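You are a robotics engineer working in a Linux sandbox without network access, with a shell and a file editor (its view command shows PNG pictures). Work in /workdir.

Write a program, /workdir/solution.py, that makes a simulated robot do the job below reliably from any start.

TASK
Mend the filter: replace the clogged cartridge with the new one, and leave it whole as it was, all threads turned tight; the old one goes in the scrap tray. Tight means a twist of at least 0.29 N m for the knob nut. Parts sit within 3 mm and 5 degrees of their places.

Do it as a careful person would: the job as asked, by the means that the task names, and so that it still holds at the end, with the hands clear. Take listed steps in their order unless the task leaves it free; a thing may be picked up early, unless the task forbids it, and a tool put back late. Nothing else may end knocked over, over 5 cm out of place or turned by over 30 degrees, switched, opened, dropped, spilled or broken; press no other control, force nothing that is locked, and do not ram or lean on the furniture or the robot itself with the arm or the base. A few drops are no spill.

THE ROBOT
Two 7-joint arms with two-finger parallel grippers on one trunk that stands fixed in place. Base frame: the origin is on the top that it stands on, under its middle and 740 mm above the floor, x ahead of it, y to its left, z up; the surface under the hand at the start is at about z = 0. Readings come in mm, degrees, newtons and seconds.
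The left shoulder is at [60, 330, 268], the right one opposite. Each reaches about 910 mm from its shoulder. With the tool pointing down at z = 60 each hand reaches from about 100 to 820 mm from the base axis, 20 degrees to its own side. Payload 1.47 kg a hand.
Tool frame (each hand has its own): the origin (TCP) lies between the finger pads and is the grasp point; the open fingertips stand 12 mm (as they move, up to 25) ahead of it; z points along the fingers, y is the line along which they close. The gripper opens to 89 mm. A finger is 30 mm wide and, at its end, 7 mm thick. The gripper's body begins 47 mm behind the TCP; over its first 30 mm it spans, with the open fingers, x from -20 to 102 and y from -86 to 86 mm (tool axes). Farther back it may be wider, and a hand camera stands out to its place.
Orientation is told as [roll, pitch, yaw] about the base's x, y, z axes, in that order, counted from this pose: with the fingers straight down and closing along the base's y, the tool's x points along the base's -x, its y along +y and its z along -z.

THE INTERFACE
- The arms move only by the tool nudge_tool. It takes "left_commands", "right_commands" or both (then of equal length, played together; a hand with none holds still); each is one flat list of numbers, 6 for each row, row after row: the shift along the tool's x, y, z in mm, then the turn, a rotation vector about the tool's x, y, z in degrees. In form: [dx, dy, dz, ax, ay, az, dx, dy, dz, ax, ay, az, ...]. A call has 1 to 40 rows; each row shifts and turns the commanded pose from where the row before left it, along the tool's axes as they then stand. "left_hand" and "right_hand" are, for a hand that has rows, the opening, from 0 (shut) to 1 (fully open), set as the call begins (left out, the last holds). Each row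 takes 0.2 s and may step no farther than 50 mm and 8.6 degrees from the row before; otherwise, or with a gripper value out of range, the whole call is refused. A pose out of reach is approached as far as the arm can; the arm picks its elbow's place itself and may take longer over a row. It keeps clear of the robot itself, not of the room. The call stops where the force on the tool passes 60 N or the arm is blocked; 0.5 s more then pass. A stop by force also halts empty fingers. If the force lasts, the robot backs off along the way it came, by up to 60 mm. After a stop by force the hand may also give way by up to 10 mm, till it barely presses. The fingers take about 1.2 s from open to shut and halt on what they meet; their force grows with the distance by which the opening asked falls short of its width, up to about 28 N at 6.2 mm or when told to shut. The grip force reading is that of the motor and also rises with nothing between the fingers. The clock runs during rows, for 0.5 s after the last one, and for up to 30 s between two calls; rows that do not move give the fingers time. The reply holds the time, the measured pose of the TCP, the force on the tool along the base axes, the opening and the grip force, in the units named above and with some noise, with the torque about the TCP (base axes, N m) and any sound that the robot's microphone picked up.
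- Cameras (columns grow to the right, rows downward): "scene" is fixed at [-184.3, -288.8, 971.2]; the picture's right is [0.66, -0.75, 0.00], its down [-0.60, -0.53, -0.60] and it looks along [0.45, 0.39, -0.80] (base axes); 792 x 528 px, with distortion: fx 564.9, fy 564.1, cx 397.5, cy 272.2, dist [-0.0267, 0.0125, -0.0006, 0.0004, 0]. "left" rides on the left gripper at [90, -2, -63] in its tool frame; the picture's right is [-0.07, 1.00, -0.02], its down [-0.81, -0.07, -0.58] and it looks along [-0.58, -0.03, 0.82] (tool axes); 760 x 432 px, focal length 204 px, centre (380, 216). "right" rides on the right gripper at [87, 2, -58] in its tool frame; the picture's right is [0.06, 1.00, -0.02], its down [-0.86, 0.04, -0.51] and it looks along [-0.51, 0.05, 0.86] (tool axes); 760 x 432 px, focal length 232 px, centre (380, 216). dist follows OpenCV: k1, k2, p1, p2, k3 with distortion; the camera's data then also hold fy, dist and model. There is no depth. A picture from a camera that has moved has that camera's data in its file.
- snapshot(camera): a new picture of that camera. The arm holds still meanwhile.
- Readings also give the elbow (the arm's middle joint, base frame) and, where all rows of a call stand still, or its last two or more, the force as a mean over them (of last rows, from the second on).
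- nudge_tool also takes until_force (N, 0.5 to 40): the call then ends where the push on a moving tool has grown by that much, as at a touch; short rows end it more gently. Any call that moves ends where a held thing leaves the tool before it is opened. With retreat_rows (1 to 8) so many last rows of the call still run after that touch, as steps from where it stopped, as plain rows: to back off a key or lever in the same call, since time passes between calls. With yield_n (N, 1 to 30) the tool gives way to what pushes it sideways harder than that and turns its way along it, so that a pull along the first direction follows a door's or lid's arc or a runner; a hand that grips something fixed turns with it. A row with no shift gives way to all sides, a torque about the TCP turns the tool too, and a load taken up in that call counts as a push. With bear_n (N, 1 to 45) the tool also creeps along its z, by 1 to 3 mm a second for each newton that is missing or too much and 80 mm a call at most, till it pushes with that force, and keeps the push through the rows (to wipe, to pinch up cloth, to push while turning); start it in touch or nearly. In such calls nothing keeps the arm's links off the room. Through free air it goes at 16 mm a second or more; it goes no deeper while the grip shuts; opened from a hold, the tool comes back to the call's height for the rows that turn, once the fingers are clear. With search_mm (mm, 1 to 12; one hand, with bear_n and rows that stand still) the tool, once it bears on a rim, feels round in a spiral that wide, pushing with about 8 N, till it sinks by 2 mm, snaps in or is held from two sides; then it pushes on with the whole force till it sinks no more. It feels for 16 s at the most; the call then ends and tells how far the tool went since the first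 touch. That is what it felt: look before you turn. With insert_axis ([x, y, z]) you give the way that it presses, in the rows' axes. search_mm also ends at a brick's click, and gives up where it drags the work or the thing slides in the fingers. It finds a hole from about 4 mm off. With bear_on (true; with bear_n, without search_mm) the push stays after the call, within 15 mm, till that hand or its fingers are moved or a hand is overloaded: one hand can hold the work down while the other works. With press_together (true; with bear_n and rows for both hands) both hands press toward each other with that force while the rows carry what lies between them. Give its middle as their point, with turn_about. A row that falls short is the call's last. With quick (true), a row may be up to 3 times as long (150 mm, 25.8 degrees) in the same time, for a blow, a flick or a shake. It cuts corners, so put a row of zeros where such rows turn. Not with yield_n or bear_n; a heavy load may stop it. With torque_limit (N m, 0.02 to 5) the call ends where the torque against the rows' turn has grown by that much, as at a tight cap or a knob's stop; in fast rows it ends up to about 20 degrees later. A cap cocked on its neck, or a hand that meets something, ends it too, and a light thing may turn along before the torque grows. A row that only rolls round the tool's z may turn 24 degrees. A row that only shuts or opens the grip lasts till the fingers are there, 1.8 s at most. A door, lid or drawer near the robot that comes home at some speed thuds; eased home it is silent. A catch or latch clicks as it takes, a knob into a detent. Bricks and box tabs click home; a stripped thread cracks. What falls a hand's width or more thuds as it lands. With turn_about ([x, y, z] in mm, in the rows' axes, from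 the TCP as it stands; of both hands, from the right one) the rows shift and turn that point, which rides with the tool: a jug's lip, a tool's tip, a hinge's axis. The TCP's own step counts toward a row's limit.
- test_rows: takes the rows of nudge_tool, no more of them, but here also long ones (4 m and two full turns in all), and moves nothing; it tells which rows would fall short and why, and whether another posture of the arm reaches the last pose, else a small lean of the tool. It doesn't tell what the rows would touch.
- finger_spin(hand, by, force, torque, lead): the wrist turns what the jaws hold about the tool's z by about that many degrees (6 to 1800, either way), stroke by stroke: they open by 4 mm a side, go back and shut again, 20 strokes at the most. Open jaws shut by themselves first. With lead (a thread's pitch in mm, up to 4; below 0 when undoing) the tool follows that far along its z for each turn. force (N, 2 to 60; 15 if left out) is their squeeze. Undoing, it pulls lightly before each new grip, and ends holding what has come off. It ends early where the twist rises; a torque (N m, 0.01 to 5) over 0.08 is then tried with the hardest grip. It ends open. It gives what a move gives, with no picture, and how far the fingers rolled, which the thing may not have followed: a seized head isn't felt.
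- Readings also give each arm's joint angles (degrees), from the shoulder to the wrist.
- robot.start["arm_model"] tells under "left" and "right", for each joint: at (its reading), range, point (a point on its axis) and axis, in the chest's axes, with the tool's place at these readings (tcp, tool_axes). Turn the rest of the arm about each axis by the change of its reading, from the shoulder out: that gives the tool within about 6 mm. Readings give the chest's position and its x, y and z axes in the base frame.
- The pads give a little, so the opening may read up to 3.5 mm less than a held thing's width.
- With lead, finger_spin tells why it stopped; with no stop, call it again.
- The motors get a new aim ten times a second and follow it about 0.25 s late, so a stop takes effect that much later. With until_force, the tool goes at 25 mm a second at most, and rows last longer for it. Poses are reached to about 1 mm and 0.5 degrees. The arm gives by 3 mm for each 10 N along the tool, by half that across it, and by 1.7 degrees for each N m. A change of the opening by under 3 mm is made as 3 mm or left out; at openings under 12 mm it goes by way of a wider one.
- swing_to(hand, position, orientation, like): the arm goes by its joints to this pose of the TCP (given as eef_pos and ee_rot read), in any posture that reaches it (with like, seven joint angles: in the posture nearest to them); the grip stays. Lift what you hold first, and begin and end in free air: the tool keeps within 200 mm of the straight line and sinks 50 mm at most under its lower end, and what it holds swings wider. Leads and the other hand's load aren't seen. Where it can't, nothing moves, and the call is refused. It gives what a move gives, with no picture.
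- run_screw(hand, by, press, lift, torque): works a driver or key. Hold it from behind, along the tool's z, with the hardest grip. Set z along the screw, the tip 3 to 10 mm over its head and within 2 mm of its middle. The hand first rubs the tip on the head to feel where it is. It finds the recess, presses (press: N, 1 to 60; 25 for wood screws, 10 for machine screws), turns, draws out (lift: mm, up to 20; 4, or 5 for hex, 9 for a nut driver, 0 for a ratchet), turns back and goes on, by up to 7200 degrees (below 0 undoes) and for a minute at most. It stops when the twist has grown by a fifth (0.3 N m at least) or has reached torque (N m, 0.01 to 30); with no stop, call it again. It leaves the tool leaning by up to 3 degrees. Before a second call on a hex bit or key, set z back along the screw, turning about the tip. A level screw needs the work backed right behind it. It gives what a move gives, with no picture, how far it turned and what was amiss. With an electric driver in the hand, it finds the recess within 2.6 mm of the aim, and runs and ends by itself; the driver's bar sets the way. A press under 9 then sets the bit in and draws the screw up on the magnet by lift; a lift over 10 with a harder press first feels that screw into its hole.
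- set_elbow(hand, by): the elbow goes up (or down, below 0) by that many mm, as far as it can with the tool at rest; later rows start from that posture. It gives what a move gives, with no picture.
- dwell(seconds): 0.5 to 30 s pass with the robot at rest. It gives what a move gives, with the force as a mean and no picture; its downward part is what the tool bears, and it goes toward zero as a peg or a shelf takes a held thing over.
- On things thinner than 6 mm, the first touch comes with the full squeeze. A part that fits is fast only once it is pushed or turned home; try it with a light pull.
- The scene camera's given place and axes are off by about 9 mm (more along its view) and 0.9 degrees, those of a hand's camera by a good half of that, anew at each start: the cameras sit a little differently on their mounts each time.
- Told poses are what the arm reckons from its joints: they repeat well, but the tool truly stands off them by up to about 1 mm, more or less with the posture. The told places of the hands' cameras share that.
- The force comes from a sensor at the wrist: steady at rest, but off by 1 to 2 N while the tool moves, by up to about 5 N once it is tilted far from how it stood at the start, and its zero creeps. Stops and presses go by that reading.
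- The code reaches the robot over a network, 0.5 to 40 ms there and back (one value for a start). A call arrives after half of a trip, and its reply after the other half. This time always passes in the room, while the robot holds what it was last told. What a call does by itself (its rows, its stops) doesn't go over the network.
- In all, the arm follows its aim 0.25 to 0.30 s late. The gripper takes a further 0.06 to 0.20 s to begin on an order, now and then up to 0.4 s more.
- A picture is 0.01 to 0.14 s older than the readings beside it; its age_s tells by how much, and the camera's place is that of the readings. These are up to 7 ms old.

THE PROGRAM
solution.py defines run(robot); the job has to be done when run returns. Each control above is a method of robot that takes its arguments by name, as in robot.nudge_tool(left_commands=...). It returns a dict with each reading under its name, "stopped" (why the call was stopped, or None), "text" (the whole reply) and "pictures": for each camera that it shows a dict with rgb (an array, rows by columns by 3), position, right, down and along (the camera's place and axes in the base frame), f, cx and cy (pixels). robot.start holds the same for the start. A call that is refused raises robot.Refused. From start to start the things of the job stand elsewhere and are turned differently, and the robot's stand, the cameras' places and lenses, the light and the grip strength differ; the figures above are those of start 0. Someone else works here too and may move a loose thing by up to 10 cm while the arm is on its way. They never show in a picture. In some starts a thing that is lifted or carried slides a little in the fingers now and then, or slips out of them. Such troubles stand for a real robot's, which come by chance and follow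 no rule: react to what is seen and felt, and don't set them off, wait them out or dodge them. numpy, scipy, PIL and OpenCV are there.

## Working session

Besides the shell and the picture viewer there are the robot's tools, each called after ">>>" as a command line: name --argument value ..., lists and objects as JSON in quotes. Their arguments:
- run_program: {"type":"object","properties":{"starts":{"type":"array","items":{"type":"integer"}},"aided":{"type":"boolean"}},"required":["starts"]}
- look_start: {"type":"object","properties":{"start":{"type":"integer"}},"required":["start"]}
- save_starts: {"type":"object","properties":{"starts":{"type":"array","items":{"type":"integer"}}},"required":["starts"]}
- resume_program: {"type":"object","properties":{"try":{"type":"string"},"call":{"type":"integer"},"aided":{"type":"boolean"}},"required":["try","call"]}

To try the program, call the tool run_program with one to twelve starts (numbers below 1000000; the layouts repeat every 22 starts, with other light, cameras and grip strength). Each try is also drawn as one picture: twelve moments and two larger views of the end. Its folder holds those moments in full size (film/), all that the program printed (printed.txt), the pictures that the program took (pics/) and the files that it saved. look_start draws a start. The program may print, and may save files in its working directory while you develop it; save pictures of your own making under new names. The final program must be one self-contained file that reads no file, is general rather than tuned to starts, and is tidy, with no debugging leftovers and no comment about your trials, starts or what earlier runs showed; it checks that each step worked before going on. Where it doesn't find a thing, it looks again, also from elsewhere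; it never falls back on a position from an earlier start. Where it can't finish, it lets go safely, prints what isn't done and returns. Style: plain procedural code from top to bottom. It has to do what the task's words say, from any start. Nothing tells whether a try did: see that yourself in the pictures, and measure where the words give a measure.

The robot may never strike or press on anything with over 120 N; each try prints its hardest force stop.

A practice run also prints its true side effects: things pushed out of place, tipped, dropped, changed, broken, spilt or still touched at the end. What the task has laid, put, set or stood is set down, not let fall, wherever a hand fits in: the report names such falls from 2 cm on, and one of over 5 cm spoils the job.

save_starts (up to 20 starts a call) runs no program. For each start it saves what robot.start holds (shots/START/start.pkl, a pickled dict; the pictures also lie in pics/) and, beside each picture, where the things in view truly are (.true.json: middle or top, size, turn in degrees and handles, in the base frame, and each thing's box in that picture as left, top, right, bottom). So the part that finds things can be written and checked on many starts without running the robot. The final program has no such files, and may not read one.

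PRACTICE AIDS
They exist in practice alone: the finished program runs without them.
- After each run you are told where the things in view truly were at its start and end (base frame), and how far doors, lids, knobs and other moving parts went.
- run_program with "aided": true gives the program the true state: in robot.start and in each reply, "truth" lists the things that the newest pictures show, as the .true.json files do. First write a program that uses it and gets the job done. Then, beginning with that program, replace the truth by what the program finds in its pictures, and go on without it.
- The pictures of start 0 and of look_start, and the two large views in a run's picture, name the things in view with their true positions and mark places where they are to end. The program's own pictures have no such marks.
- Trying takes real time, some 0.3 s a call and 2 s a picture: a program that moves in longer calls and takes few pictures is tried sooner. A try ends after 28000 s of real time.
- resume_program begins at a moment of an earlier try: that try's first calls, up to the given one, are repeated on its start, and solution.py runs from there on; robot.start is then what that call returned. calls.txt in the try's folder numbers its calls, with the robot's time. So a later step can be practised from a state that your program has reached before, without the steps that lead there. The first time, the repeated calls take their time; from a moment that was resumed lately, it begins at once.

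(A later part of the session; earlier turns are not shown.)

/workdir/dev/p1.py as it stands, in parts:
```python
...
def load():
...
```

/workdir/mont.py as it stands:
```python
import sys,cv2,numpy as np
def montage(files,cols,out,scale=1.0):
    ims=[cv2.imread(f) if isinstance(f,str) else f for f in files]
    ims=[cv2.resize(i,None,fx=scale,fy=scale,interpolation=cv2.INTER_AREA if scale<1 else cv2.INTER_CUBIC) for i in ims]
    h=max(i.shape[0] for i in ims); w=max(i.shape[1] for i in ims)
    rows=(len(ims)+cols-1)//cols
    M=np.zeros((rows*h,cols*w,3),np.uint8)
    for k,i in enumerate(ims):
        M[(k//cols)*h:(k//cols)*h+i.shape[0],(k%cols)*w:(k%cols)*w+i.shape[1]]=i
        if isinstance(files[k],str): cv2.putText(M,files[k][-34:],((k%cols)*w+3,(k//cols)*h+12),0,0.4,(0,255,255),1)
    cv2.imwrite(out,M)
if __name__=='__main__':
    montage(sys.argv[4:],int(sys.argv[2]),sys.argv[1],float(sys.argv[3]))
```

```bash
cd /workdir && cat > dev/core.py <<'EOF'
"""Mend the filter: swap its clogged cartridge for the new one and close it up tight.

The right hand works and looks; the left one stands aside. Lengths are mm, angles degrees.
A pose is [x, y, z, heading, lean]: the heading is the side on which the hand's camera sits,
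and the lean tips the fingers toward that side about their closing line, which stays level.
"""
from types import SimpleNamespace

import cv2
import numpy as np
from scipy import ndimage
from scipy.optimize import least_squares
from scipy.spatial.transform import Rotation

NUT, COVER, OLD, NEW = "knob nut", "cover", "clogged cartridge", "new cartridge"
CUP, ROD, TRAY = "housing", "rod", "scrap tray"

# Sizes at scale 1. `edge` is the radius of the round edge on top by which a thing is measured
# (below 0: it is read from outside), `width` is where the jaws take it, with the TCP `above` its top.
SHAPES = {
    NUT: dict(height=24, radius=22, edge=-3.8, width=44, above=5),
    COVER: dict(height=69, radius=42, edge=16, width=32, above=10),
    OLD: dict(height=88, radius=27, edge=27, width=54, above=6),
    NEW: dict(height=88, radius=27, edge=27, width=54, above=6),
    CUP: dict(height=76, radius=42, edge=41.5),
    ROD: dict(height=160, radius=4, edge=-4),
    TRAY: dict(height=35, radius=105),
}
KNOB_TOP, COVER_TOP, CARTRIDGE_TOP, PLATE_RADIUS = 170, 145, 114, 115
PITCH = 1.25
TIGHT, TIGHT_AIM = 0.29, 0.45

SHOULDER = np.array([60.0, -330.0])
ROBOT_POSTS = [(60, 330, 80, 380), (60, -330, 80, 380), (0, 0, 60, 600)]
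DOWN = np.diag([-1.0, 1.0, -1.0])
UP = np.array([0.0, 0.0, 1.0])
LEANS = (0, 15, -15, 25, -25, 35, -35, 45)
SURVEY = [(280, -190, 400, 0, 10), (260, 130, 400, 0, 12), (400, -20, 400, 30, 25),
          (300, 200, 360, 60, 25), (340, -330, 380, -20, 10)]

job = SimpleNamespace()


class Trouble(Exception):
    """A step did not go as it should."""


def size(name, what):
    return SHAPES[name][what] * job.scale


def apart(a, b):
    return float(np.hypot(a[0] - b[0], a[1] - b[1]))


# ---------------------------------------------------------------- moving

def axes(heading, lean):
    return Rotation.from_euler("ZY", [heading, -lean], degrees=True).as_matrix() @ np.diag([1.0, -1.0, -1.0])


def azimuth(point):
    return np.degrees(np.arctan2(point[1] - SHOULDER[1], point[0] - SHOULDER[0]))


def tool():
    turn = Rotation.from_euler("xyz", job.reading["right_ee_rot"], degrees=True).as_matrix()
    return np.array(job.reading["right_eef_pos"], float), turn @ DOWN


def here():
    place, turn = tool()
    return np.r_[place, np.degrees(np.arctan2([turn[0, 1], turn[2, 0]], [-turn[1, 1], -turn[2, 2]]))]


def at_height(pose, z):
    return np.r_[pose[:2], z, pose[3:]]


def rows_through(poses, step, turn_step):
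    """Rows from the present pose through the given ones, on arcs round the shoulder."""
    stops = [np.array([apart(p, SHOULDER), azimuth(p), p[2], (p[3] - azimuth(p) + 180) % 360 - 180, p[4]])
             for p in [here(), *poses]]
    place, turn = tool()
    rows = []
    for a, b in zip(stops, stops[1:]):
        d = b - a
        length = np.linalg.norm([d[0], np.radians(d[1]) * max(a[0], b[0]), d[2]])
        count = int(max(length / step, np.hypot(d[1] + d[3], d[4]) / turn_step)) + 1
        for reach, angle, z, twist, lean in np.linspace(a, b, count + 1)[1:]:
            to = np.r_[SHOULDER + reach * np.array([np.cos(np.radians(angle)), np.sin(np.radians(angle))]), z]
            turned = axes(angle + twist, lean)
            rows.append(np.r_[turn.T @ (to - place), Rotation.from_matrix(turn.T @ turned).as_rotvec(degrees=True)])
            place, turn = to, turned
    return rows


def nudge(rows, opening=None, **options):
    """Play rows with the right hand; returns why they were stopped, or None."""
    if opening is not None:
        options["right_hand"] = min(1.0, float(opening) / 89)
    for first in range(0, len(rows), 40):
        commands = [float(v) for v in np.ravel(rows[first:first + 40])]
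        job.reading = job.robot.nudge_tool(right_commands=commands, **options)
        if job.held and job.reading["right_opening"] < size(job.held, "width") - 8:
            name, job.held = job.held, None
            job.top[name] = np.r_[here()[:2], job.table + size(name, "height")]
            raise Trouble(f"the {name} slipped out of the fingers")
        if job.reading["stopped"]:
            return job.reading["stopped"]
    return None


def jaws(opening):
    nudge(np.zeros((1, 6)), opening)


def move(pose, step=45, opening=None):
    stopped = nudge(rows_through([pose], step, 7.5), opening)
    if stopped or np.linalg.norm(here()[:3] - pose[:3]) > 8:
        raise Trouble(f"the hand did not get where it should ({stopped or 'out of reach'})")


def feel(pose, step=4, force=4):
    """Move slowly toward a pose; tells whether something was touched on the way."""
    return bool(nudge(rows_through([pose], step, 4), until_force=force))


def settle(pose):
    """Take out the small error that friction in the joints leaves."""
    for _ in range(4):
        if apart(here(), pose) > 0.3 or np.abs(tool()[1] - axes(*pose[3:]))[2].max() > 0.004:
            move(pose)


def safe_height():
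    """The TCP's height at which the fingers and their load pass over the filter."""
    hang = size(job.held, "height") + job.offset[2] if job.held else 25
    return job.table + KNOB_TOP * job.scale + hang + 15


def rise():
    if here()[2] < safe_height() - 3:
        move(at_height(here(), safe_height()), step=20 if job.held else 35)


def travel(pose, opening=None):
    """Go up, then across to above a pose."""
    rise()
    move(at_height(pose, max(pose[2], safe_height())), opening=opening)


def swing(hand, pose, like):
    angles = Rotation.from_matrix(axes(*pose[3:]) @ DOWN).as_euler("xyz", degrees=True)
    try:
        job.reading = job.robot.swing_to(hand=hand, position=list(pose[:3]), orientation=angles.tolist(), like=like)
    except job.robot.Refused:
        return False
    return not job.reading["stopped"]


# ---------------------------------------------------------------- choosing poses

def in_reach(poses):
    try:
        reply = job.robot.test_rows(right_commands=np.ravel(rows_through(poses, 120, 30)).tolist())
    except job.robot.Refused:
        return False
    return "fall short" not in reply["text"]


def posts(skip=None):
    """All that stands on the table, as upright cylinders: x, y, radius, top."""
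    things = [(*top[:2], size(name, "radius"), top[2]) for name, top in job.top.items()
              if name not in (skip, job.held)]
    if CUP in job.top:
        things.append((*job.top[CUP][:2], PLATE_RADIUS * job.scale, job.table + 12))
    return np.vstack([ROBOT_POSTS, *things, job.leaflet])


def room(pose, obstacles):
    """The least distance between the hand, taken as a set of balls, and the obstacles."""
    balls = np.array([(0, 42, 8, 15), (0, 52, -20, 20), (0, 65, -65, 22), (82, 25, -70, 24),
                      (0, 0, -120, 50), (0, 0, -190, 50), (0, 0, -260, 55)], float)
    balls = np.vstack([balls, balls[:4] * [1, -1, 1, 1]])
    centres = pose[:3] + balls[:, :3] @ axes(*pose[3:]).T
    beside = np.linalg.norm(centres[:, None, :2] - obstacles[:, :2], axis=2) - obstacles[:, 2]
    over = centres[:, 2:] - obstacles[:, 3]
    return (np.hypot(np.maximum(beside, 0), np.maximum(over, 0)) - balls[:, 3:]).min()


def stance(point, anchor, leans, skip=None, twist=0):
    """A pose in reach and with room round the hand that brings `anchor` (tool axes) to a point, or None."""
    obstacles = posts(skip)
    for lean in leans:
        choices = []
        for turn in range(-135, 136, 15):
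            heading = azimuth(point) + turn
            pose = np.r_[point - axes(heading, lean) @ anchor, heading, lean]
            gap = room(pose, obstacles)
            if gap > 3:
                choices.append((abs(turn - twist) / 20 - min(gap, 20), pose))
        for _, pose in sorted(choices, key=lambda choice: choice[0]):
            high = max(pose[2], safe_height())
            if in_reach([at_height(here(), max(here()[2], safe_height())), at_height(pose, high), pose]):
                return pose
    return None


def free_spots(name):
    """Bare places on the table for a thing, best first: roomy, handy and near the filter."""
    spots = np.mgrid[150:520:15, -480:300:15].reshape(2, -1).T.astype(float)
    obstacles = posts(name)
    gap = (np.linalg.norm(spots[:, None] - obstacles[:, :2], axis=2) - obstacles[:, 2]).min(axis=1)
    reach = np.linalg.norm(spots - SHOULDER, axis=1)
    cost = np.linalg.norm(spots - job.top[CUP][:2], axis=1) - 6 * np.minimum(gap, 95)
    usable = (gap > size(name, "radius") + 15) & (reach > 290) & (reach < 600)
    for _ in range(6):
        if usable.any():
            best = spots[usable][cost[usable].argmin()]
            usable &= np.linalg.norm(spots - best, axis=1) > 70
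            yield best


# ---------------------------------------------------------------- seeing

def look():
    return job.robot.snapshot(camera="right")["pictures"]["right"]


def camera(picture, fix):
    """A picture's true viewpoint and axes, given how the camera sits askew on its bracket."""
    told = np.array([picture["right"], picture["down"], picture["along"]]).T
    return picture["position"] + told @ fix[:3], told @ Rotation.from_rotvec(fix[3:], degrees=True).as_matrix()


def project(picture, points, fix):
    eye, turn = camera(picture, fix)
    seen = (points - eye) @ turn
    return seen[..., :2] / np.maximum(seen[..., 2:], 1) * picture["f"] + [picture["cx"], picture["cy"]]


def colours(picture, points):
    """The logarithm of the colours at a sheet of points; NaN outside the picture."""
    pixels = project(picture, points, job.fix).astype(np.float32)
    rgb = cv2.remap(picture["rgb"].astype(np.float32), pixels[..., 0], pixels[..., 1], cv2.INTER_LINEAR,
                    borderValue=(np.nan,) * 3)
    return np.log(rgb + 10)


def sheet(centre, half, step):
    """A level square of points."""
    ticks = np.arange(-half, half + step / 2, step)
    return np.stack(np.broadcast_arrays(centre[0] + ticks[:, None], centre[1] + ticks, centre[2]), axis=-1)


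def along_ray(picture, point, z):
    """Where the line of sight to a point crosses the height z."""
    eye = camera(picture, job.fix)[0]
    return eye + (point - eye) * (z - eye[2]) / (point[2] - eye[2])


def ring(image, radius):
    """For each pixel, the sorted values on a circle round it."""
    shifts = [np.float32([[1, 0, radius * np.cos(a)], [0, 1, radius * np.sin(a)]]) for a in np.arange(16) * np.pi / 8]
    return np.sort([cv2.warpAffine(image, s, image.shape[::-1], borderMode=cv2.BORDER_REPLICATE) for s in shifts], 0)


def likeness(name, view, mm):
    """How much each pixel of a view from above looks like the middle of a thing; mm is pixels per mm."""
    red, green, blue = (np.ascontiguousarray(view[..., k]) for k in range(3))
    if name == NUT:
        orange = ring(red - np.maximum(green, blue), 12 * mm)[0]
        return np.minimum(3 * orange - 0.8, ring(red, 9 * mm)[0] - ring(red, 1.5 * mm)[8])
    if name == COVER:
        shade = view.max(axis=2)
        return ring(shade, 23 * mm)[4] - np.maximum(ring(shade, 12 * mm)[13], ring(shade, 8 * mm)[11])
    if name == CUP:
        return ring(blue - red, 37 * mm)[4] - ring(blue - red, 47 * mm)[10]
    tint = view.min(axis=2) if name == NEW else 2 * green - blue
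    band = ring(tint, 19.5 * mm)[1]
    return np.minimum(2 * (band - ring(tint, 34 * mm)[8]), band - ring(tint, 7 * mm)[6])


def outline(picture, name, guess, reach):
    """Fit the round edge on top of a thing; returns its middle, or None if no such edge is near the guess."""
    radius = size(name, "edge")
    angles = np.arange(60) * np.pi / 30
    spokes = np.c_[np.cos(angles), np.sin(angles), 0 * angles]
    sight = guess - camera(picture, job.fix)[0]
    if radius > 0 and np.hypot(*sight[:2]) > 0.2 * abs(sight[2]):
        spokes = spokes[spokes @ sight > 0]  # from the side, the near half merges with the wall under it
    middle = np.array(guess, float)
    for span in (reach, min(reach, 3.0)):
        ticks = np.maximum(abs(radius) + np.sign(radius) * np.arange(-span, span, 0.1), 0)
        profiles = colours(picture, middle + spokes[:, None] * ticks[:, None])
        seen = np.isfinite(profiles).all(axis=(1, 2))
        if seen.mean() < 0.6:
            return None
        own = np.median(profiles[seen, :5], axis=(0, 1))
        change = np.tanh(np.linalg.norm(profiles[seen] - own, axis=2) / 1.5)
        slope = ndimage.gaussian_filter1d(change, 5, axis=1, order=1, mode="nearest")
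        points = (middle + spokes[seen] * ticks[slope.argmax(axis=1), None])[:, :2]
        fit = least_squares(lambda v: np.r_[np.linalg.norm(points - v[:2], axis=1) - abs(radius) - v[2], [v[2]] * 6],
                            [*middle[:2], 0], loss="soft_l1", f_scale=0.3)
        middle[:2] = fit.x[:2]
    good = (np.abs(fit.fun[:-6]) < 0.9) & (slope.max(axis=1) > 0.003)
    return middle if good.sum() > 0.5 * len(spokes) and abs(fit.x[2]) < 2.5 else None


def find_tray(picture, guess, half):
    points = sheet(guess, half, 2)
    view = colours(picture, points)
    red = ndimage.binary_opening(view[..., 0] - view[..., 1:].max(axis=2) > 0.45, iterations=2)
    if NUT in job.top:
        red &= np.linalg.norm(points - along_ray(picture, job.top[NUT] - 12 * UP, guess[2]), axis=2) > 45
    labels, count = ndimage.label(red)
    if count:
        patch = points[labels == np.bincount(labels[red]).argmax()]
        middle, sides, _ = cv2.minAreaRect(patch[:, :2].astype(np.float32))
        if min(sides) > 95 and 130 < max(sides) < 230:
            return np.r_[middle, guess[2]]
    return None


def find(picture, name, guess, half):
    """The middle of a thing's top, sought at the height of the guess and within `half` of it, or None."""
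    if name == TRAY:
        return find_tray(picture, guess, half + 100)
    step = 1.0 if half < 200 else 2.0
    points = sheet(guess, half + 40, step)
    view = colours(picture, points)
    seen = np.isfinite(view[..., 0])
    if not seen.any():
        return None
    view[~seen] = np.median(view[seen], axis=0)
    score = likeness(name, view, job.scale / step)
    for other in (NUT, COVER, OLD, NEW):
        if other in job.top and other not in (name, job.held) and name != CUP and apart(job.top[other], guess) > 25:
            score[np.linalg.norm(points - along_ray(picture, job.top[other], guess[2]), axis=2) < 20] = 0
    for _ in range(3):
        best = np.unravel_index(score.argmax(), score.shape)
        if score[best] < (0.55 if name == NEW else 0.35):
            break
        middle = outline(picture, name, points[best], 3 if name == NUT else 6)
        if middle is not None:
            return middle
        score[np.linalg.norm(points - points[best], axis=2) < 15] = 0
    return None


def look_down_on(point, height=0, leans=(8, 25, 40), twist=0):
    """A picture taken from straight above a point, where an error in its height does not matter."""
    eye = np.r_[point[:2], max(point[2] + height, safe_height() + 75)]
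    for lean in leans:
        pose = stance(eye + UP * max(0, lean - 8), job.eye, [lean], twist=twist)
        if pose is not None:
            travel(pose)
            return look()
    return None


def search(name, z):
    """Look for a thing all over the table."""
    for pose in SURVEY:
        travel(np.array(pose, float))
        found = find(look(), name, np.array([330, 0, z]), 480)
        if found is not None:
            return found
    raise Trouble(f"the {name} is not to be seen")


def locate(name):
    """Measure where a thing is now; returns the picture in which it was seen from above."""
    for _ in range(5):
        guess = job.top[name]
        picture = look_down_on(guess)
        found = None if picture is None else find(picture, name, guess, 130)
        job.top[name] = search(name, guess[2]) if found is None else found
        if found is not None and apart(found, guess) < 15:
            return picture
    raise Trouble(f"the {name} cannot be measured from above")


def map_leaflet(pictures):
    """The leaflet as posts: it is pale in every view, and rises from its near edge backward."""
    points = sheet((450, 100, job.table), 500, 5)
    pale = np.full(points.shape[:2], np.nan)
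    for picture in pictures:
        white = colours(picture, points).min(axis=2)
        near = np.linalg.norm(points[..., :2] - [350, -100], axis=2) < 280
        pale = np.fmin(pale, ndimage.grey_closing(white - np.nanmedian(white[near]), 5))
    labels, count = ndimage.label(ndimage.binary_opening((pale > 0.4) & (points[..., 0] > 200), iterations=2))
    if not count:
        return np.empty((0, 4))
    cells = np.argwhere(labels == np.bincount(labels[labels > 0]).argmax())[:, ::-1]
    inside = cv2.fillConvexPoly(np.zeros(labels.shape, np.uint8), cv2.convexHull(cells.astype(np.int32)), 1)
    depth = 5.0 * np.maximum.accumulate(inside, axis=0).cumsum(axis=0)[::3, ::3]
    under = (depth > 0) & (depth < 260)
    return np.c_[points[::3, ::3][under][:, :2], np.full(under.sum(), 10), np.minimum(1.7 * depth[under], 270)]


# ---------------------------------------------------------------- getting ready

def clear_arms():
    """Raise both hands, stand the left arm aside and give the right one an upright posture."""
    rows = {f"{hand}_commands": [0, 0, -max(0, 390 - job.reading[f"{hand}_eef_pos"][2]) / 8, 0, 0, 0] * 8
            for hand in ("left", "right")}
    job.reading = job.robot.nudge_tool(left_hand=1, right_hand=1, **rows)
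    for _ in range(2):
        swing("left", (430, 330, 390, 0, 0), [0, -20, 0, 112, 0, 88, 0])
        aside = swing("left", (0, 690, 390, 100, 0), [-100, -20, 0, 112, 0, 88, 0])
        if swing("right", SURVEY[0], [32, -46, 0, 129, -5, 88, 32]) and aside:
            return
    raise Trouble("the arms cannot take their working postures")


def survey():
    """Find the filter, the new cartridge and the tray roughly; returns the pictures."""
    pictures = []
    for pose in SURVEY:
        if len(pictures) >= 3 and len(job.top) == 3:
            break
        move(np.array(pose, float))
        pictures.append(look())
        for name, z in ((NUT, KNOB_TOP), (NEW, SHAPES[NEW]["height"]), (TRAY, SHAPES[TRAY]["height"])):
            if name not in job.top:
                found = find(pictures[-1], name, np.array([300, 0, job.table + z * job.scale]), 420)
                if found is not None:
                    job.top[name] = found
    for name in (NUT, NEW, TRAY):
        if name not in job.top:
            raise Trouble(f"the {name} is not to be seen")
    place, turn = tool()
    job.eye = turn.T @ (pictures[-1]["position"] - place)
    job.leaflet = map_leaflet(pictures)
    return pictures


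def calibrate():
    """See the knob's hole from several sides; solve for its place and for the camera's true seat."""
    for _ in range(3):
        locate(NUT)
        sights = []
        for height, lean, twist in ((260, 8, 0), (140, 35, 0), (140, 8, -90), (0, 0, -90), (0, 0, 90), (140, 8, 90)):
            if height:
                picture = look_down_on(job.top[NUT], height, [lean], twist)
            else:
                pose = stance(job.top[NUT], 40 * UP, [0], NUT, twist)
                picture = None if pose is None else travel(pose) or look()
            hole = None if picture is None else find(picture, NUT, job.top[NUT], 10)
            if hole is not None:
                sights.append((picture, project(picture, hole, job.fix)))
        if len(sights) < 4:
            continue
        fit = least_squares(lambda v: np.concatenate([project(p, v[6:], v[:6]) - pixel for p, pixel in sights]
                                                     + [v[:3] / 10, v[3:6]]), np.r_[job.fix, job.top[NUT]])
        if np.abs(fit.fun[:-6]).max() < 2:
            job.fix, job.top[NUT] = fit.x[:6], fit.x[6:]
            return
    raise Trouble("the knob nut's place cannot be measured")


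def set_axis(point):
    """Note where the filter stands, with all that sits on it."""
    before = job.top[CUP].copy()
    for name, top in job.top.items():
        if apart(top, before) < 10:
            job.top[name] = np.r_[point[:2], top[2]]


# ---------------------------------------------------------------- handling parts

def grip(name, leans=LEANS, twist=0):
    """Take a standing part by its top, watching on the way down that it stays where it was seen."""
    for _ in range(4):
        from_above = locate(name)
        pose = stance(job.top[name] + SHAPES[name]["above"] * UP, np.zeros(3), leans, name, twist)
        if pose is None:
            raise Trouble(f"the hand cannot get at the {name}")
        above = SHAPES[name]["above"] + min(4, abs(pose[4]) / 4)
        travel(pose, size(name, "width") + 22)
        move(at_height(pose, job.top[name][2] + above + 35), step=30)
        for slack in (6, 3):
            picture, top = look(), job.top[name]
            seen = find(picture, name, top, 0) if name == NUT else outline(picture, name, top, slack + 1)
            if seen is None:
                break
            heights = top[2] + np.arange(-slack, slack, 0.1)
            misses = [apart(along_ray(from_above, top, z), along_ray(picture, seen, z)) for z in heights]
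            best = np.argmin(np.hypot(misses, 0.15 * (heights - top[2])))
            if misses[best] > 2.5:
                break
            job.top[name] = along_ray(from_above, top, heights[best])
            pose[:3] = job.top[name] + above * UP
            if slack == 6 and feel(pose):
                break
            settle(pose)
        else:
            jaws(0)
            if abs(job.reading["right_opening"] - size(name, "width")) < 5:
                place, turn = tool()
                job.held, job.offset = name, turn.T @ (job.top[name] - place) * [1, 0, 1]
                job.lean = pose[4]
                return
            jaws(size(name, "width") + 22)
    raise Trouble(f"the {name} cannot be gripped")


def release():
    name, job.held = job.held, None
    place, turn = tool()
    job.top[name] = place + turn @ job.offset
    jaws(size(name, "width") + 20)
    rise()


def set_down(spots, floor):
    """Stand the held part on the first of the spots that the hand can get at."""
    name = job.held
    rise()
    for spot in spots:
        pose = stance(np.r_[spot[:2], floor + size(name, "height")], job.offset, [job.lean])
        if pose is not None:
            travel(pose)
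            move(at_height(pose, pose[2] + 22), step=25)
            if not feel(at_height(pose, pose[2] - 12), step=2.5):
                raise Trouble(f"nothing bears the {name} where it was to stand")
            release()
            return
    raise Trouble(f"there is no room to set the {name} down")


def park():
    set_down(free_spots(job.held), job.table)


def take_upright(name):
    """Grip a part with the fingers straight down; one in an awkward place is first brought out of it."""
    grip(name)
    if job.lean:
        park()
        grip(name, [0])


def thread_onto_rod(seat):
    """Lower the held part over the rod till its top is at the height `seat`."""
    name = job.held
    pose = stance(np.r_[job.top[CUP][:2], seat], job.offset, [0], COVER)
    if pose is None:
        raise Trouble("the hand cannot get at the filter")
    travel(pose)
    look()
    over = at_height(pose, job.top[ROD][2] + size(name, "height") + job.offset[2] + 12)
    move(over, step=10)
    settle(over)
    for _ in range(5):
        feel(at_height(here(), pose[2] - 5), step=3)
        if here()[2] < pose[2] + 2.5:
            return
        nudge(np.zeros((3, 6)), bear_n=5, search_mm=5)
    raise Trouble(f"the {name} does not go down onto its seat")


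def stroke_range():
    """The headings between which the hand can turn on the knob."""
    pose = here()
    middle = azimuth(pose)
    ends = [next((end for end in side * np.array([120, 90, 60, 30])
                  if in_reach([np.r_[pose[:3], middle + end + side * 10, 0]])), 0) for side in (-1, 1)]
    if ends[1] - ends[0] < 60:
        raise Trouble("the hand has no room to turn the knob nut")
    return ends


def roll_to(twist, lead=0.0, **options):
    """Turn the hand about the rod to a heading counted from the arm's own, following a thread's lead."""
    by = (here()[3] - azimuth(here()) + 180) % 360 - 180 - twist
    count = int(abs(by) / 23.5) + 1
    return nudge([[0, 0, lead * by / count / 360, 0, 0, by / count]] * count, **options)


def regrip_nut(twist):
    job.held = None
    jaws(size(NUT, "width") + 12)
    if roll_to(twist):
        raise Trouble("the hand met something beside the knob nut")
    job.held = NUT
    jaws(0)


def twist_on_nut():
    readings = []
    for _ in range(5):
        job.reading = job.robot.dwell(seconds=0.5)
        readings.append(job.reading["right_wrist_torque"][2])
    return np.mean(readings)


# ---------------------------------------------------------------- the steps

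def measure_filter():
    pictures = survey()
    calibrate()
    grip(NUT, [0], twist=-60)
    job.scale = (job.reading["right_opening"] + 0.4) / SHAPES[NUT]["width"]
    job.table = job.top[NUT][2] - KNOB_TOP * job.scale
    for name, z in ((COVER, COVER_TOP), (OLD, CARTRIDGE_TOP), (CUP, 76), (ROD, 160)):
        job.top[name] = np.r_[job.top[NUT][:2], job.table + z * job.scale]
    for name in (NEW, TRAY):
        job.top[name][2] = job.table + size(name, "height")
    job.leaflet = map_leaflet(pictures)


def remove_nut():
    if not job.held:
        grip(NUT, [0])
    low, high = stroke_range()
    for _ in range(3600 // (high - low)):
        regrip_nut(low)
        if roll_to(high, PITCH):
            raise Trouble("the knob nut does not turn")
        if not nudge([[0, 0, -0.5, 0, 0, 0]] * 8, until_force=3):
            if not nudge([[0, 0, -2, 0, 0, 0]] * 8, until_force=4):
                park()
                return
    raise Trouble("the knob nut does not come off")


def remove_cover():
    grip(COVER, [0])
    job.seat[COVER] = job.top[COVER][2]
    park()


def scrap_old():
    over_tray = np.r_[job.top[TRAY][:2], job.table + size(OLD, "height") + 5]
    pose = stance(over_tray, np.zeros(3), LEANS)
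    if pose is None:
        raise Trouble("the scrap tray is out of reach")
    grip(OLD, [pose[4]])
    job.seat[NEW] = job.top[OLD][2]
    locate(TRAY)
    set_down([job.top[TRAY]], job.table + 4)


def fit_new():
    take_upright(NEW)
    before = job.top[CUP].copy()
    locate(CUP)
    axis, job.top[CUP] = job.top[CUP], before
    set_axis(axis)
    thread_onto_rod(job.seat[NEW])
    release()


def fit_cover():
    take_upright(COVER)
    before = job.top[CUP].copy()
    locate(CUP)
    axis, job.top[CUP] = job.top[CUP], before
    set_axis(axis)
    thread_onto_rod(job.seat[COVER])
    release()


def fit_nut():
    take_upright(NUT)
    picture = locate(COVER)
    tip = outline(picture, ROD, np.r_[job.top[COVER][:2], job.top[ROD][2]], 3.5)
    set_axis(job.top[COVER] if tip is None else tip)
    thread_onto_rod(job.seat[COVER] + size(NUT, "height") + 7)
    low, high = stroke_range()
    for _ in range(3600 // (high - low)):
        if roll_to(low, PITCH, torque_limit=0.15):
            regrip_nut(low + 90)
            for _ in range(12):
                nudge([[0, 0, 0, 0, 0, 2]] * 2)
                twist = twist_on_nut()
            if twist > TIGHT:
                release()
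                return
        regrip_nut(high)
    raise Trouble("the knob nut does not come tight")


def let_go():
    """Leave nothing in the hand and get the hand clear."""
    try:
        if job.held == NUT and apart(here(), job.top[CUP]) < 5 and here()[2] < job.top[ROD][2] + 25:
            release()
        elif job.held:
            park()
        rise()
    except Trouble as trouble:
        print(f"While letting go: {trouble}.")


def run(robot):
    vars(job).update(robot=robot, reading=robot.start, fix=np.zeros(6), scale=0.97, table=-3.0, top={}, seat={},
                     leaflet=np.empty((0, 4)), held=None)
    steps = [clear_arms, measure_filter, remove_nut, remove_cover, scrap_old, fit_new, fit_cover, fit_nut]
    for number, step in enumerate(steps):
        try:
            step()
        except Trouble as trouble:
            let_go()
            print(f"Stopped because {trouble}. Not done:", ", ".join(s.__name__ for s in steps[number:]))
            return
    print("The filter is mended.")
EOF
cat > dev/wrap.py <<'EOF'


# ======== development wrapper
import pickle as _pk, time as _tm, traceback as _tb
_LOG=open('log.txt','w'); _REC=[]; _T={}; _N=[0,0]
def _f(v):
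    if isinstance(v,dict): return 'pic'
    if isinstance(v,(np.ndarray,list,tuple)):
        try: return '['+' '.join('%.1f'%x for x in np.ravel(v)[:8])+']'
        except Exception: return str(v)[:30]
    if isinstance(v,(float,np.floating)): return '%.2f'%v
    return str(v)[:60]
def _log(*a): print(*a,file=_LOG,flush=True)
class _Proxy:
    def __init__(s,r): s._r=r; s.start=r.start; s.Refused=r.Refused
    def __getattr__(s,n):
        fn=getattr(s._r,n)
        def w(**kw):
            _N[0]+=1
            try: r=fn(**kw)
            except Exception as e:
                _log('  #%d %s REFUSED %s'%(_N[0],n,e)); raise
            t=r.get('truth') or []; t=t['things'] if isinstance(t,dict) else t
            for o in t: _T[o['name']]=o
            if n=='test_rows':
                if 'fall short' in r['text']: _log('  #%d test'%_N[0],r['text'][28:130].replace('\n',' '))
                return r
            if n=='snapshot':
                p=r['pictures'][kw['camera']]
                _REC.append(dict(n=_N[0],cam={k:v for k,v in p.items() if k!='rgb'},truth=dict(_T),tool=tool(),state={k:_pk.loads(_pk.dumps(v)) for k,v in vars(job).items() if k not in('robot','reading','pictures')},stack=[f.name for f in _tb.extract_stack()[-12:-1] if f.name not in('w','g','run')]))
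                _log('  #%d snap'%_N[0]); return r
            opt={k:(round(v,2) if isinstance(v,float) else v) for k,v in kw.items() if not k.endswith('commands') and k not in('position','orientation','like')}
            line='  #%d t%.0f %s %s rot%s F%s Tz%.2f o%.1f %s'%(_N[0],r['time_s'],n[:5],_f(r['right_eef_pos']),_f(r['right_ee_rot']),_f(r['right_ft_force']),r['right_wrist_torque'][2],r['right_opening'],opt or '')
            nm={'cover':'filter cover'}.get(job.held,job.held)
            if nm in {o['name'] for o in t}:
                o=_T[nm]; R=Rotation.from_euler('xyz',r['right_ee_rot'],degrees=True).as_matrix()@DOWN
                line+=' INHAND %s tilt %s yaw %s'%(_f(R.T@(np.array(o['centre'])-r['right_eef_pos'])),o['tilt'],o['yaw'])
            if r['stopped']: line+=' STOP '+r['stopped'][:70]
            for l in r['text'].split('\n'):
                if not l.startswith(('time_s','left','right_','chest','right joints','stopped','head')): line+=' | '+l[:110]
            _log(line); return r
        return w
def _trace(n):
    fn=globals()[n]
    def g(*a,**k):
        quiet=n in('find','outline','stance','twist_on_nut','stroke_range')
        if not quiet: _log('>',n,*map(_f,a))
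        try: r=fn(*a,**k)
        except Exception as e:
            _log('!',n,repr(e)); raise
        ex=''
        if n in('find','outline') or n in('locate','grip'):
            name=a[1] if quiet else a[0]; o=_T.get({'cover':'filter cover','housing':'filter housing','rod':'filter housing'}.get(name,name))
            if not quiet: ex=' top '+_f(job.top[name])
            if o: ex+=' TRUE %s tilt %s'%(_f([*o['centre'][:2],o['foot_top_z'][1]]),o['tilt'])
        if quiet or ex: _log('<',n,*[_f(x) for x in a if not isinstance(x,dict)],'->',_f(r),ex)
        return r
    g.__name__=n; g.__doc__=fn.__doc__; globals()[n]=g
for _n,_v in list(globals().items()):
    if callable(_v) and getattr(_v,'__module__',None)==run.__module__ and not isinstance(_v,type) and (_n.startswith(('remove_','fit_','scrap_','measure_','stand_','check_')) or _n in 'find outline stance twist_on_nut stroke_range locate grip search calibrate survey set_down release thread_onto_rod let_go tighten unscrew recover'.split()): _trace(_n)
_run=run
def run(robot):
    t=robot.start.get('truth') or []
    for o in (t['things'] if isinstance(t,dict) else t): _T[o['name']]=o
    try: _run(_Proxy(robot))
    finally:
        _pk.dump(_REC,open('rec.pkl','wb'))
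        print('t',job.reading['time_s'],'calls',_N[0],'scale %.3f table %.1f'%(job.scale,job.table))
EOF
cat > dev/t1.py <<'EOF'
import sys; sys.path.insert(0,'/workdir/dev')
from p1 import load,montage
from core import *
D=load(); np.set_printoptions(precision=1,suppress=True,linewidth=200); ims=[]
for k,(sh,T) in D.items():
    vars(job).update(fix=np.zeros(6), scale=0.97, table=-3.0, top={}, held=None)
    out=[]
    for name,z in((NUT,170),(NEW,88),(TRAY,35)):
        for s in sh[:2]:
            f=find(s['pic'],name,np.array([300,0,-3+z*.97]),420)
            out.append(None if f is None else f[:2]-T[name]['centre'][:2])
            if f is not None: job.top[name]=f
    kn=T[NUT]; c=np.array([*kn['centre'][:2],kn['foot_top_z'][1]])
    print(k,*out,[find(s['pic'],NUT,c,10) is not None for s in sh[2:]].count(True))
    L=map_leaflet([s['pic'] for s in sh[:2]])
    im=np.nan_to_num(np.exp(colours(sh[1]['pic'],sheet((400,100,-3),450,2)))-10).astype(np.uint8)[...,::-1].copy()
    px=lambda p:(int((p[1]+350)/2),int((p[0]+50)/2))
    for p in L: cv2.circle(im,px(p),1,(0,255-int(p[3]*.9),int(p[3]*.9)),-1)
    o=T['leaflet']; cv2.polylines(im,[np.array([px(p) for p in cv2.boxPoints((o['centre'][:2],o['size'][:2],o['yaw']))])],True,(255,0,0))
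    ims.append(im)
montage(ims,4,'/workdir/view/a.png',.8)
EOF
time python3 dev/t1.py
```

```text
1 [-2.4  6.1] [0.9 3.1] [-4.7 11. ] [-1.4  4.2] [0.5 4.4] [ 3.9 10.7] 6
10 [-1.2 -7.2] [-2.6  0.4] [  3.6 -10.2] [-0.6 -0.6] [-0.2 -2.1] [-1.8  2. ] 6
14 [-3.3  0.9] [-4.2 -7.6] [-1.2 -4. ] [-2.1 -2.5] [ 1. -4.] [0. 1.] 6
15 [-3.  -1.2] [-3.7  3.2] [-2.4 -2.8] [-3.2  0.5] [-2.6  2.4] [-3.5 20.8] 6
16 [ 9.7 -3.7] [ 5.9 -3.8] [14.2 -8.2] [10.2 -2.3] [ 9.1 -3.1] [4.3 4.1] 6
17 [ 7.1 -1.2] [ 3.3 -4.1] [7.5 1.8] [ 3.1 -2.5] [ 5. -2.] [ 0. -5.] 6
18 [ 3.6 -8.2] [ 2.3 11.8] [  7.8 -10.6] [ 8.9 -2.5] [4.6 4. ] [ 1.8 26.6] 6
19 None None [-0.7 -2.3] [0.8 6.3] [5.4 3.9] [ 7.4 23.1] 6
20 [-3.1 14.2] [0.7 3.6] [-3.7 22.5] [-0.3  9.9] [ 8. 10.] [ 8.9 22.9] 6
3 [4.9 3.8] [ 4.9 10.3] [ 4.2 10.9] [4.4 5.7] [3.6 8.5] [ 6.3 21.9] 6
6 [ 0.9 -5.9] [-0.2  3.9] [ 2.1 -3.6] [ 0.5 -0.1] [0. 0.] [-1. 19.] 6
7 [-14.7  -6.1] [-11.9   0.1] [-18.5 -10. ] [-15.4  -3. ] [-10.3  -0.4] [-7.8 15. ] 6
real	0m8.782s
user	0m8.088s
sys	0m1.204s
```

View /workdir/view/a.png

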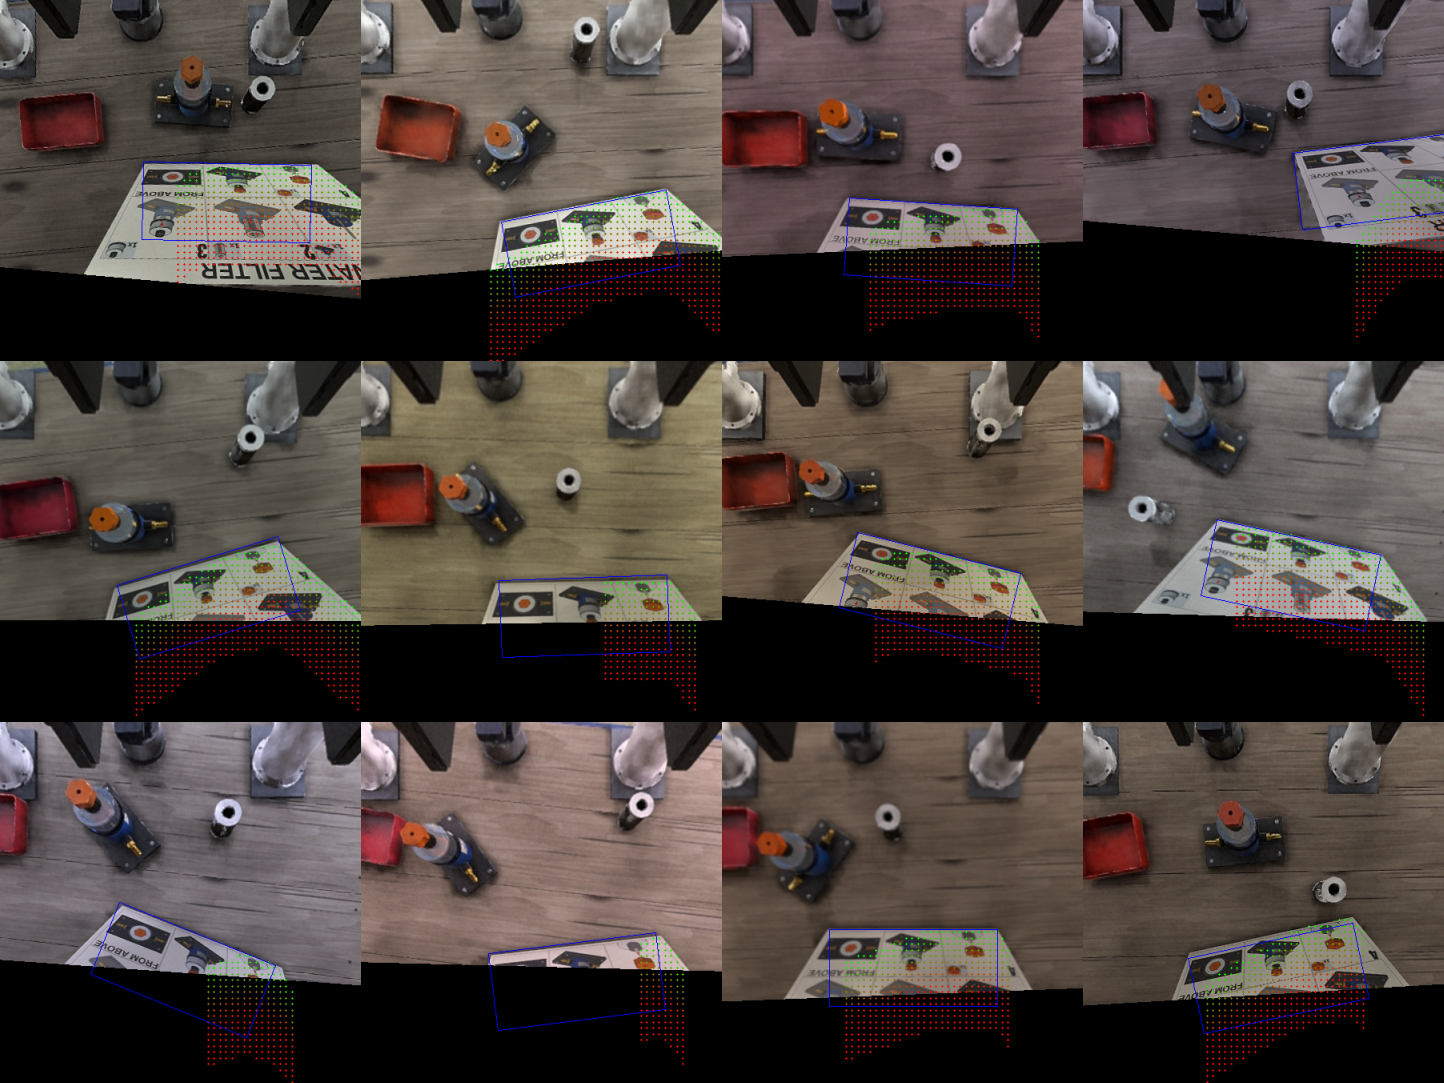

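```bash
cd /workdir && cat > dev/ed.py <<'EOF'
import re
def put(name,new,path='/workdir/dev/core.py'):
    s=open(path).read()
    m=re.search(r'^def %s\(.*?(?=^\S|\Z)'%name,s[:],re.S|re.M) if False else None
    i=s.index('\ndef %s('%name)+1
    m=re.search(r'\n\n\n(?=\S)',s[i:]); j=i+m.start() if m else len(s.rstrip('\n'))
    new=new.strip('\n')
    s=s[:i]+new+s[j:] if new else s[:i]+s[j+3:]
    open(path,'w').write(s)
def rep(a,b,path='/workdir/dev/core.py'):
    s=open(path).read(); assert s.count(a)==1,(s.count(a),a); open(path,'w').write(s.replace(a,b))
EOF
cat > /tmp/e.py <<'EOF'
import sys; sys.path.insert(0,'/workdir/dev')
from ed import *
put('map_leaflet','''
def map_leaflet(pictures):
    """The leaflet as posts: it rises backward from a long, straight, pale edge on the table."""
    pivot = np.array([450, 200, job.table])
    best, leaflet = 0.08, np.empty((0, 4))
    for angle in np.arange(-40, 41, 2):
        turn = Rotation.from_euler("z", angle, degrees=True).as_matrix()
        points = pivot + sheet(np.zeros(3), 500, 5)[50:150] @ turn.T
        pale = np.fmin.reduce([colours(picture, points).min(axis=2) for picture in pictures])
        step = np.fmax(pale[5:-1], pale[6:]) - np.fmax(pale[:-6], pale[2:-4])
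        edge = ndimage.uniform_filter1d(np.nan_to_num(step).clip(0, 0.35), 84, axis=1, mode="constant")
        if edge.max() > best:
            best, foot = edge.max(), points[4:][np.unravel_index(edge.argmax(), edge.shape)]
            back, side = np.mgrid[0:211:15, -225:226:15].reshape(2, -1)
            places = foot[:2] + np.c_[back, side] @ turn[:2, :2].T
            leaflet = np.c_[places, np.full(len(back), 10), job.table + np.minimum(1.6 * back, 270)]
    return leaflet
''')
EOF
python3 /tmp/e.py; time python3 dev/t1.py >/dev/null; python3 - <<'EOF'
import json,glob
import numpy as np
r=[]
for k in range(40):
    for f in glob.glob(f'/workdir/shots/{k}/pics/*.true.json'):
        for o in json.load(open(f))['things']:
            if o['name']=='leaflet': r.append([o['yaw'],*o['size']])
r=np.array(r); print(r.min(0),r.max(0))
EOF
python3 mont.py view/a.png 1 0.7 view/a.png
```

```text
[-112.  420.  193.  265.] [-64. 420. 193. 265.]
real	0m9.986s
user	0m10.088s
sys	0m1.023s
```

View /workdir/view/a.png

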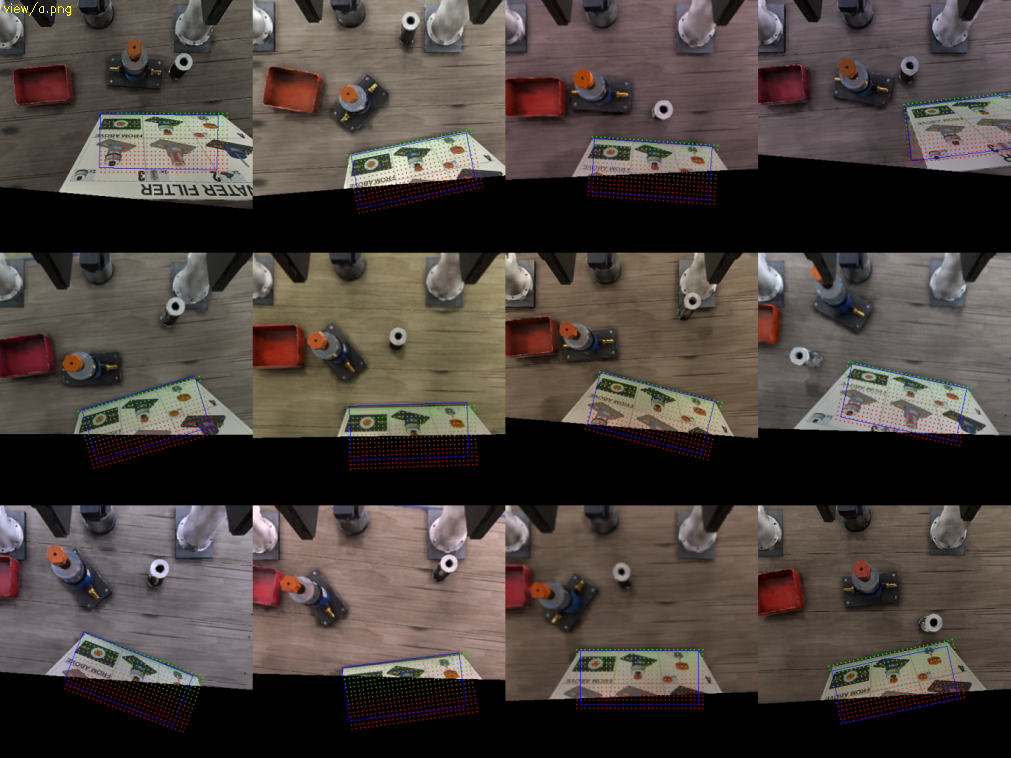

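```bash
cd /workdir && cat dev/core.py dev/wrap.py > solution.py && python3 -c "import ast;ast.parse(open('solution.py').read())"
```

```text
(no output)
```

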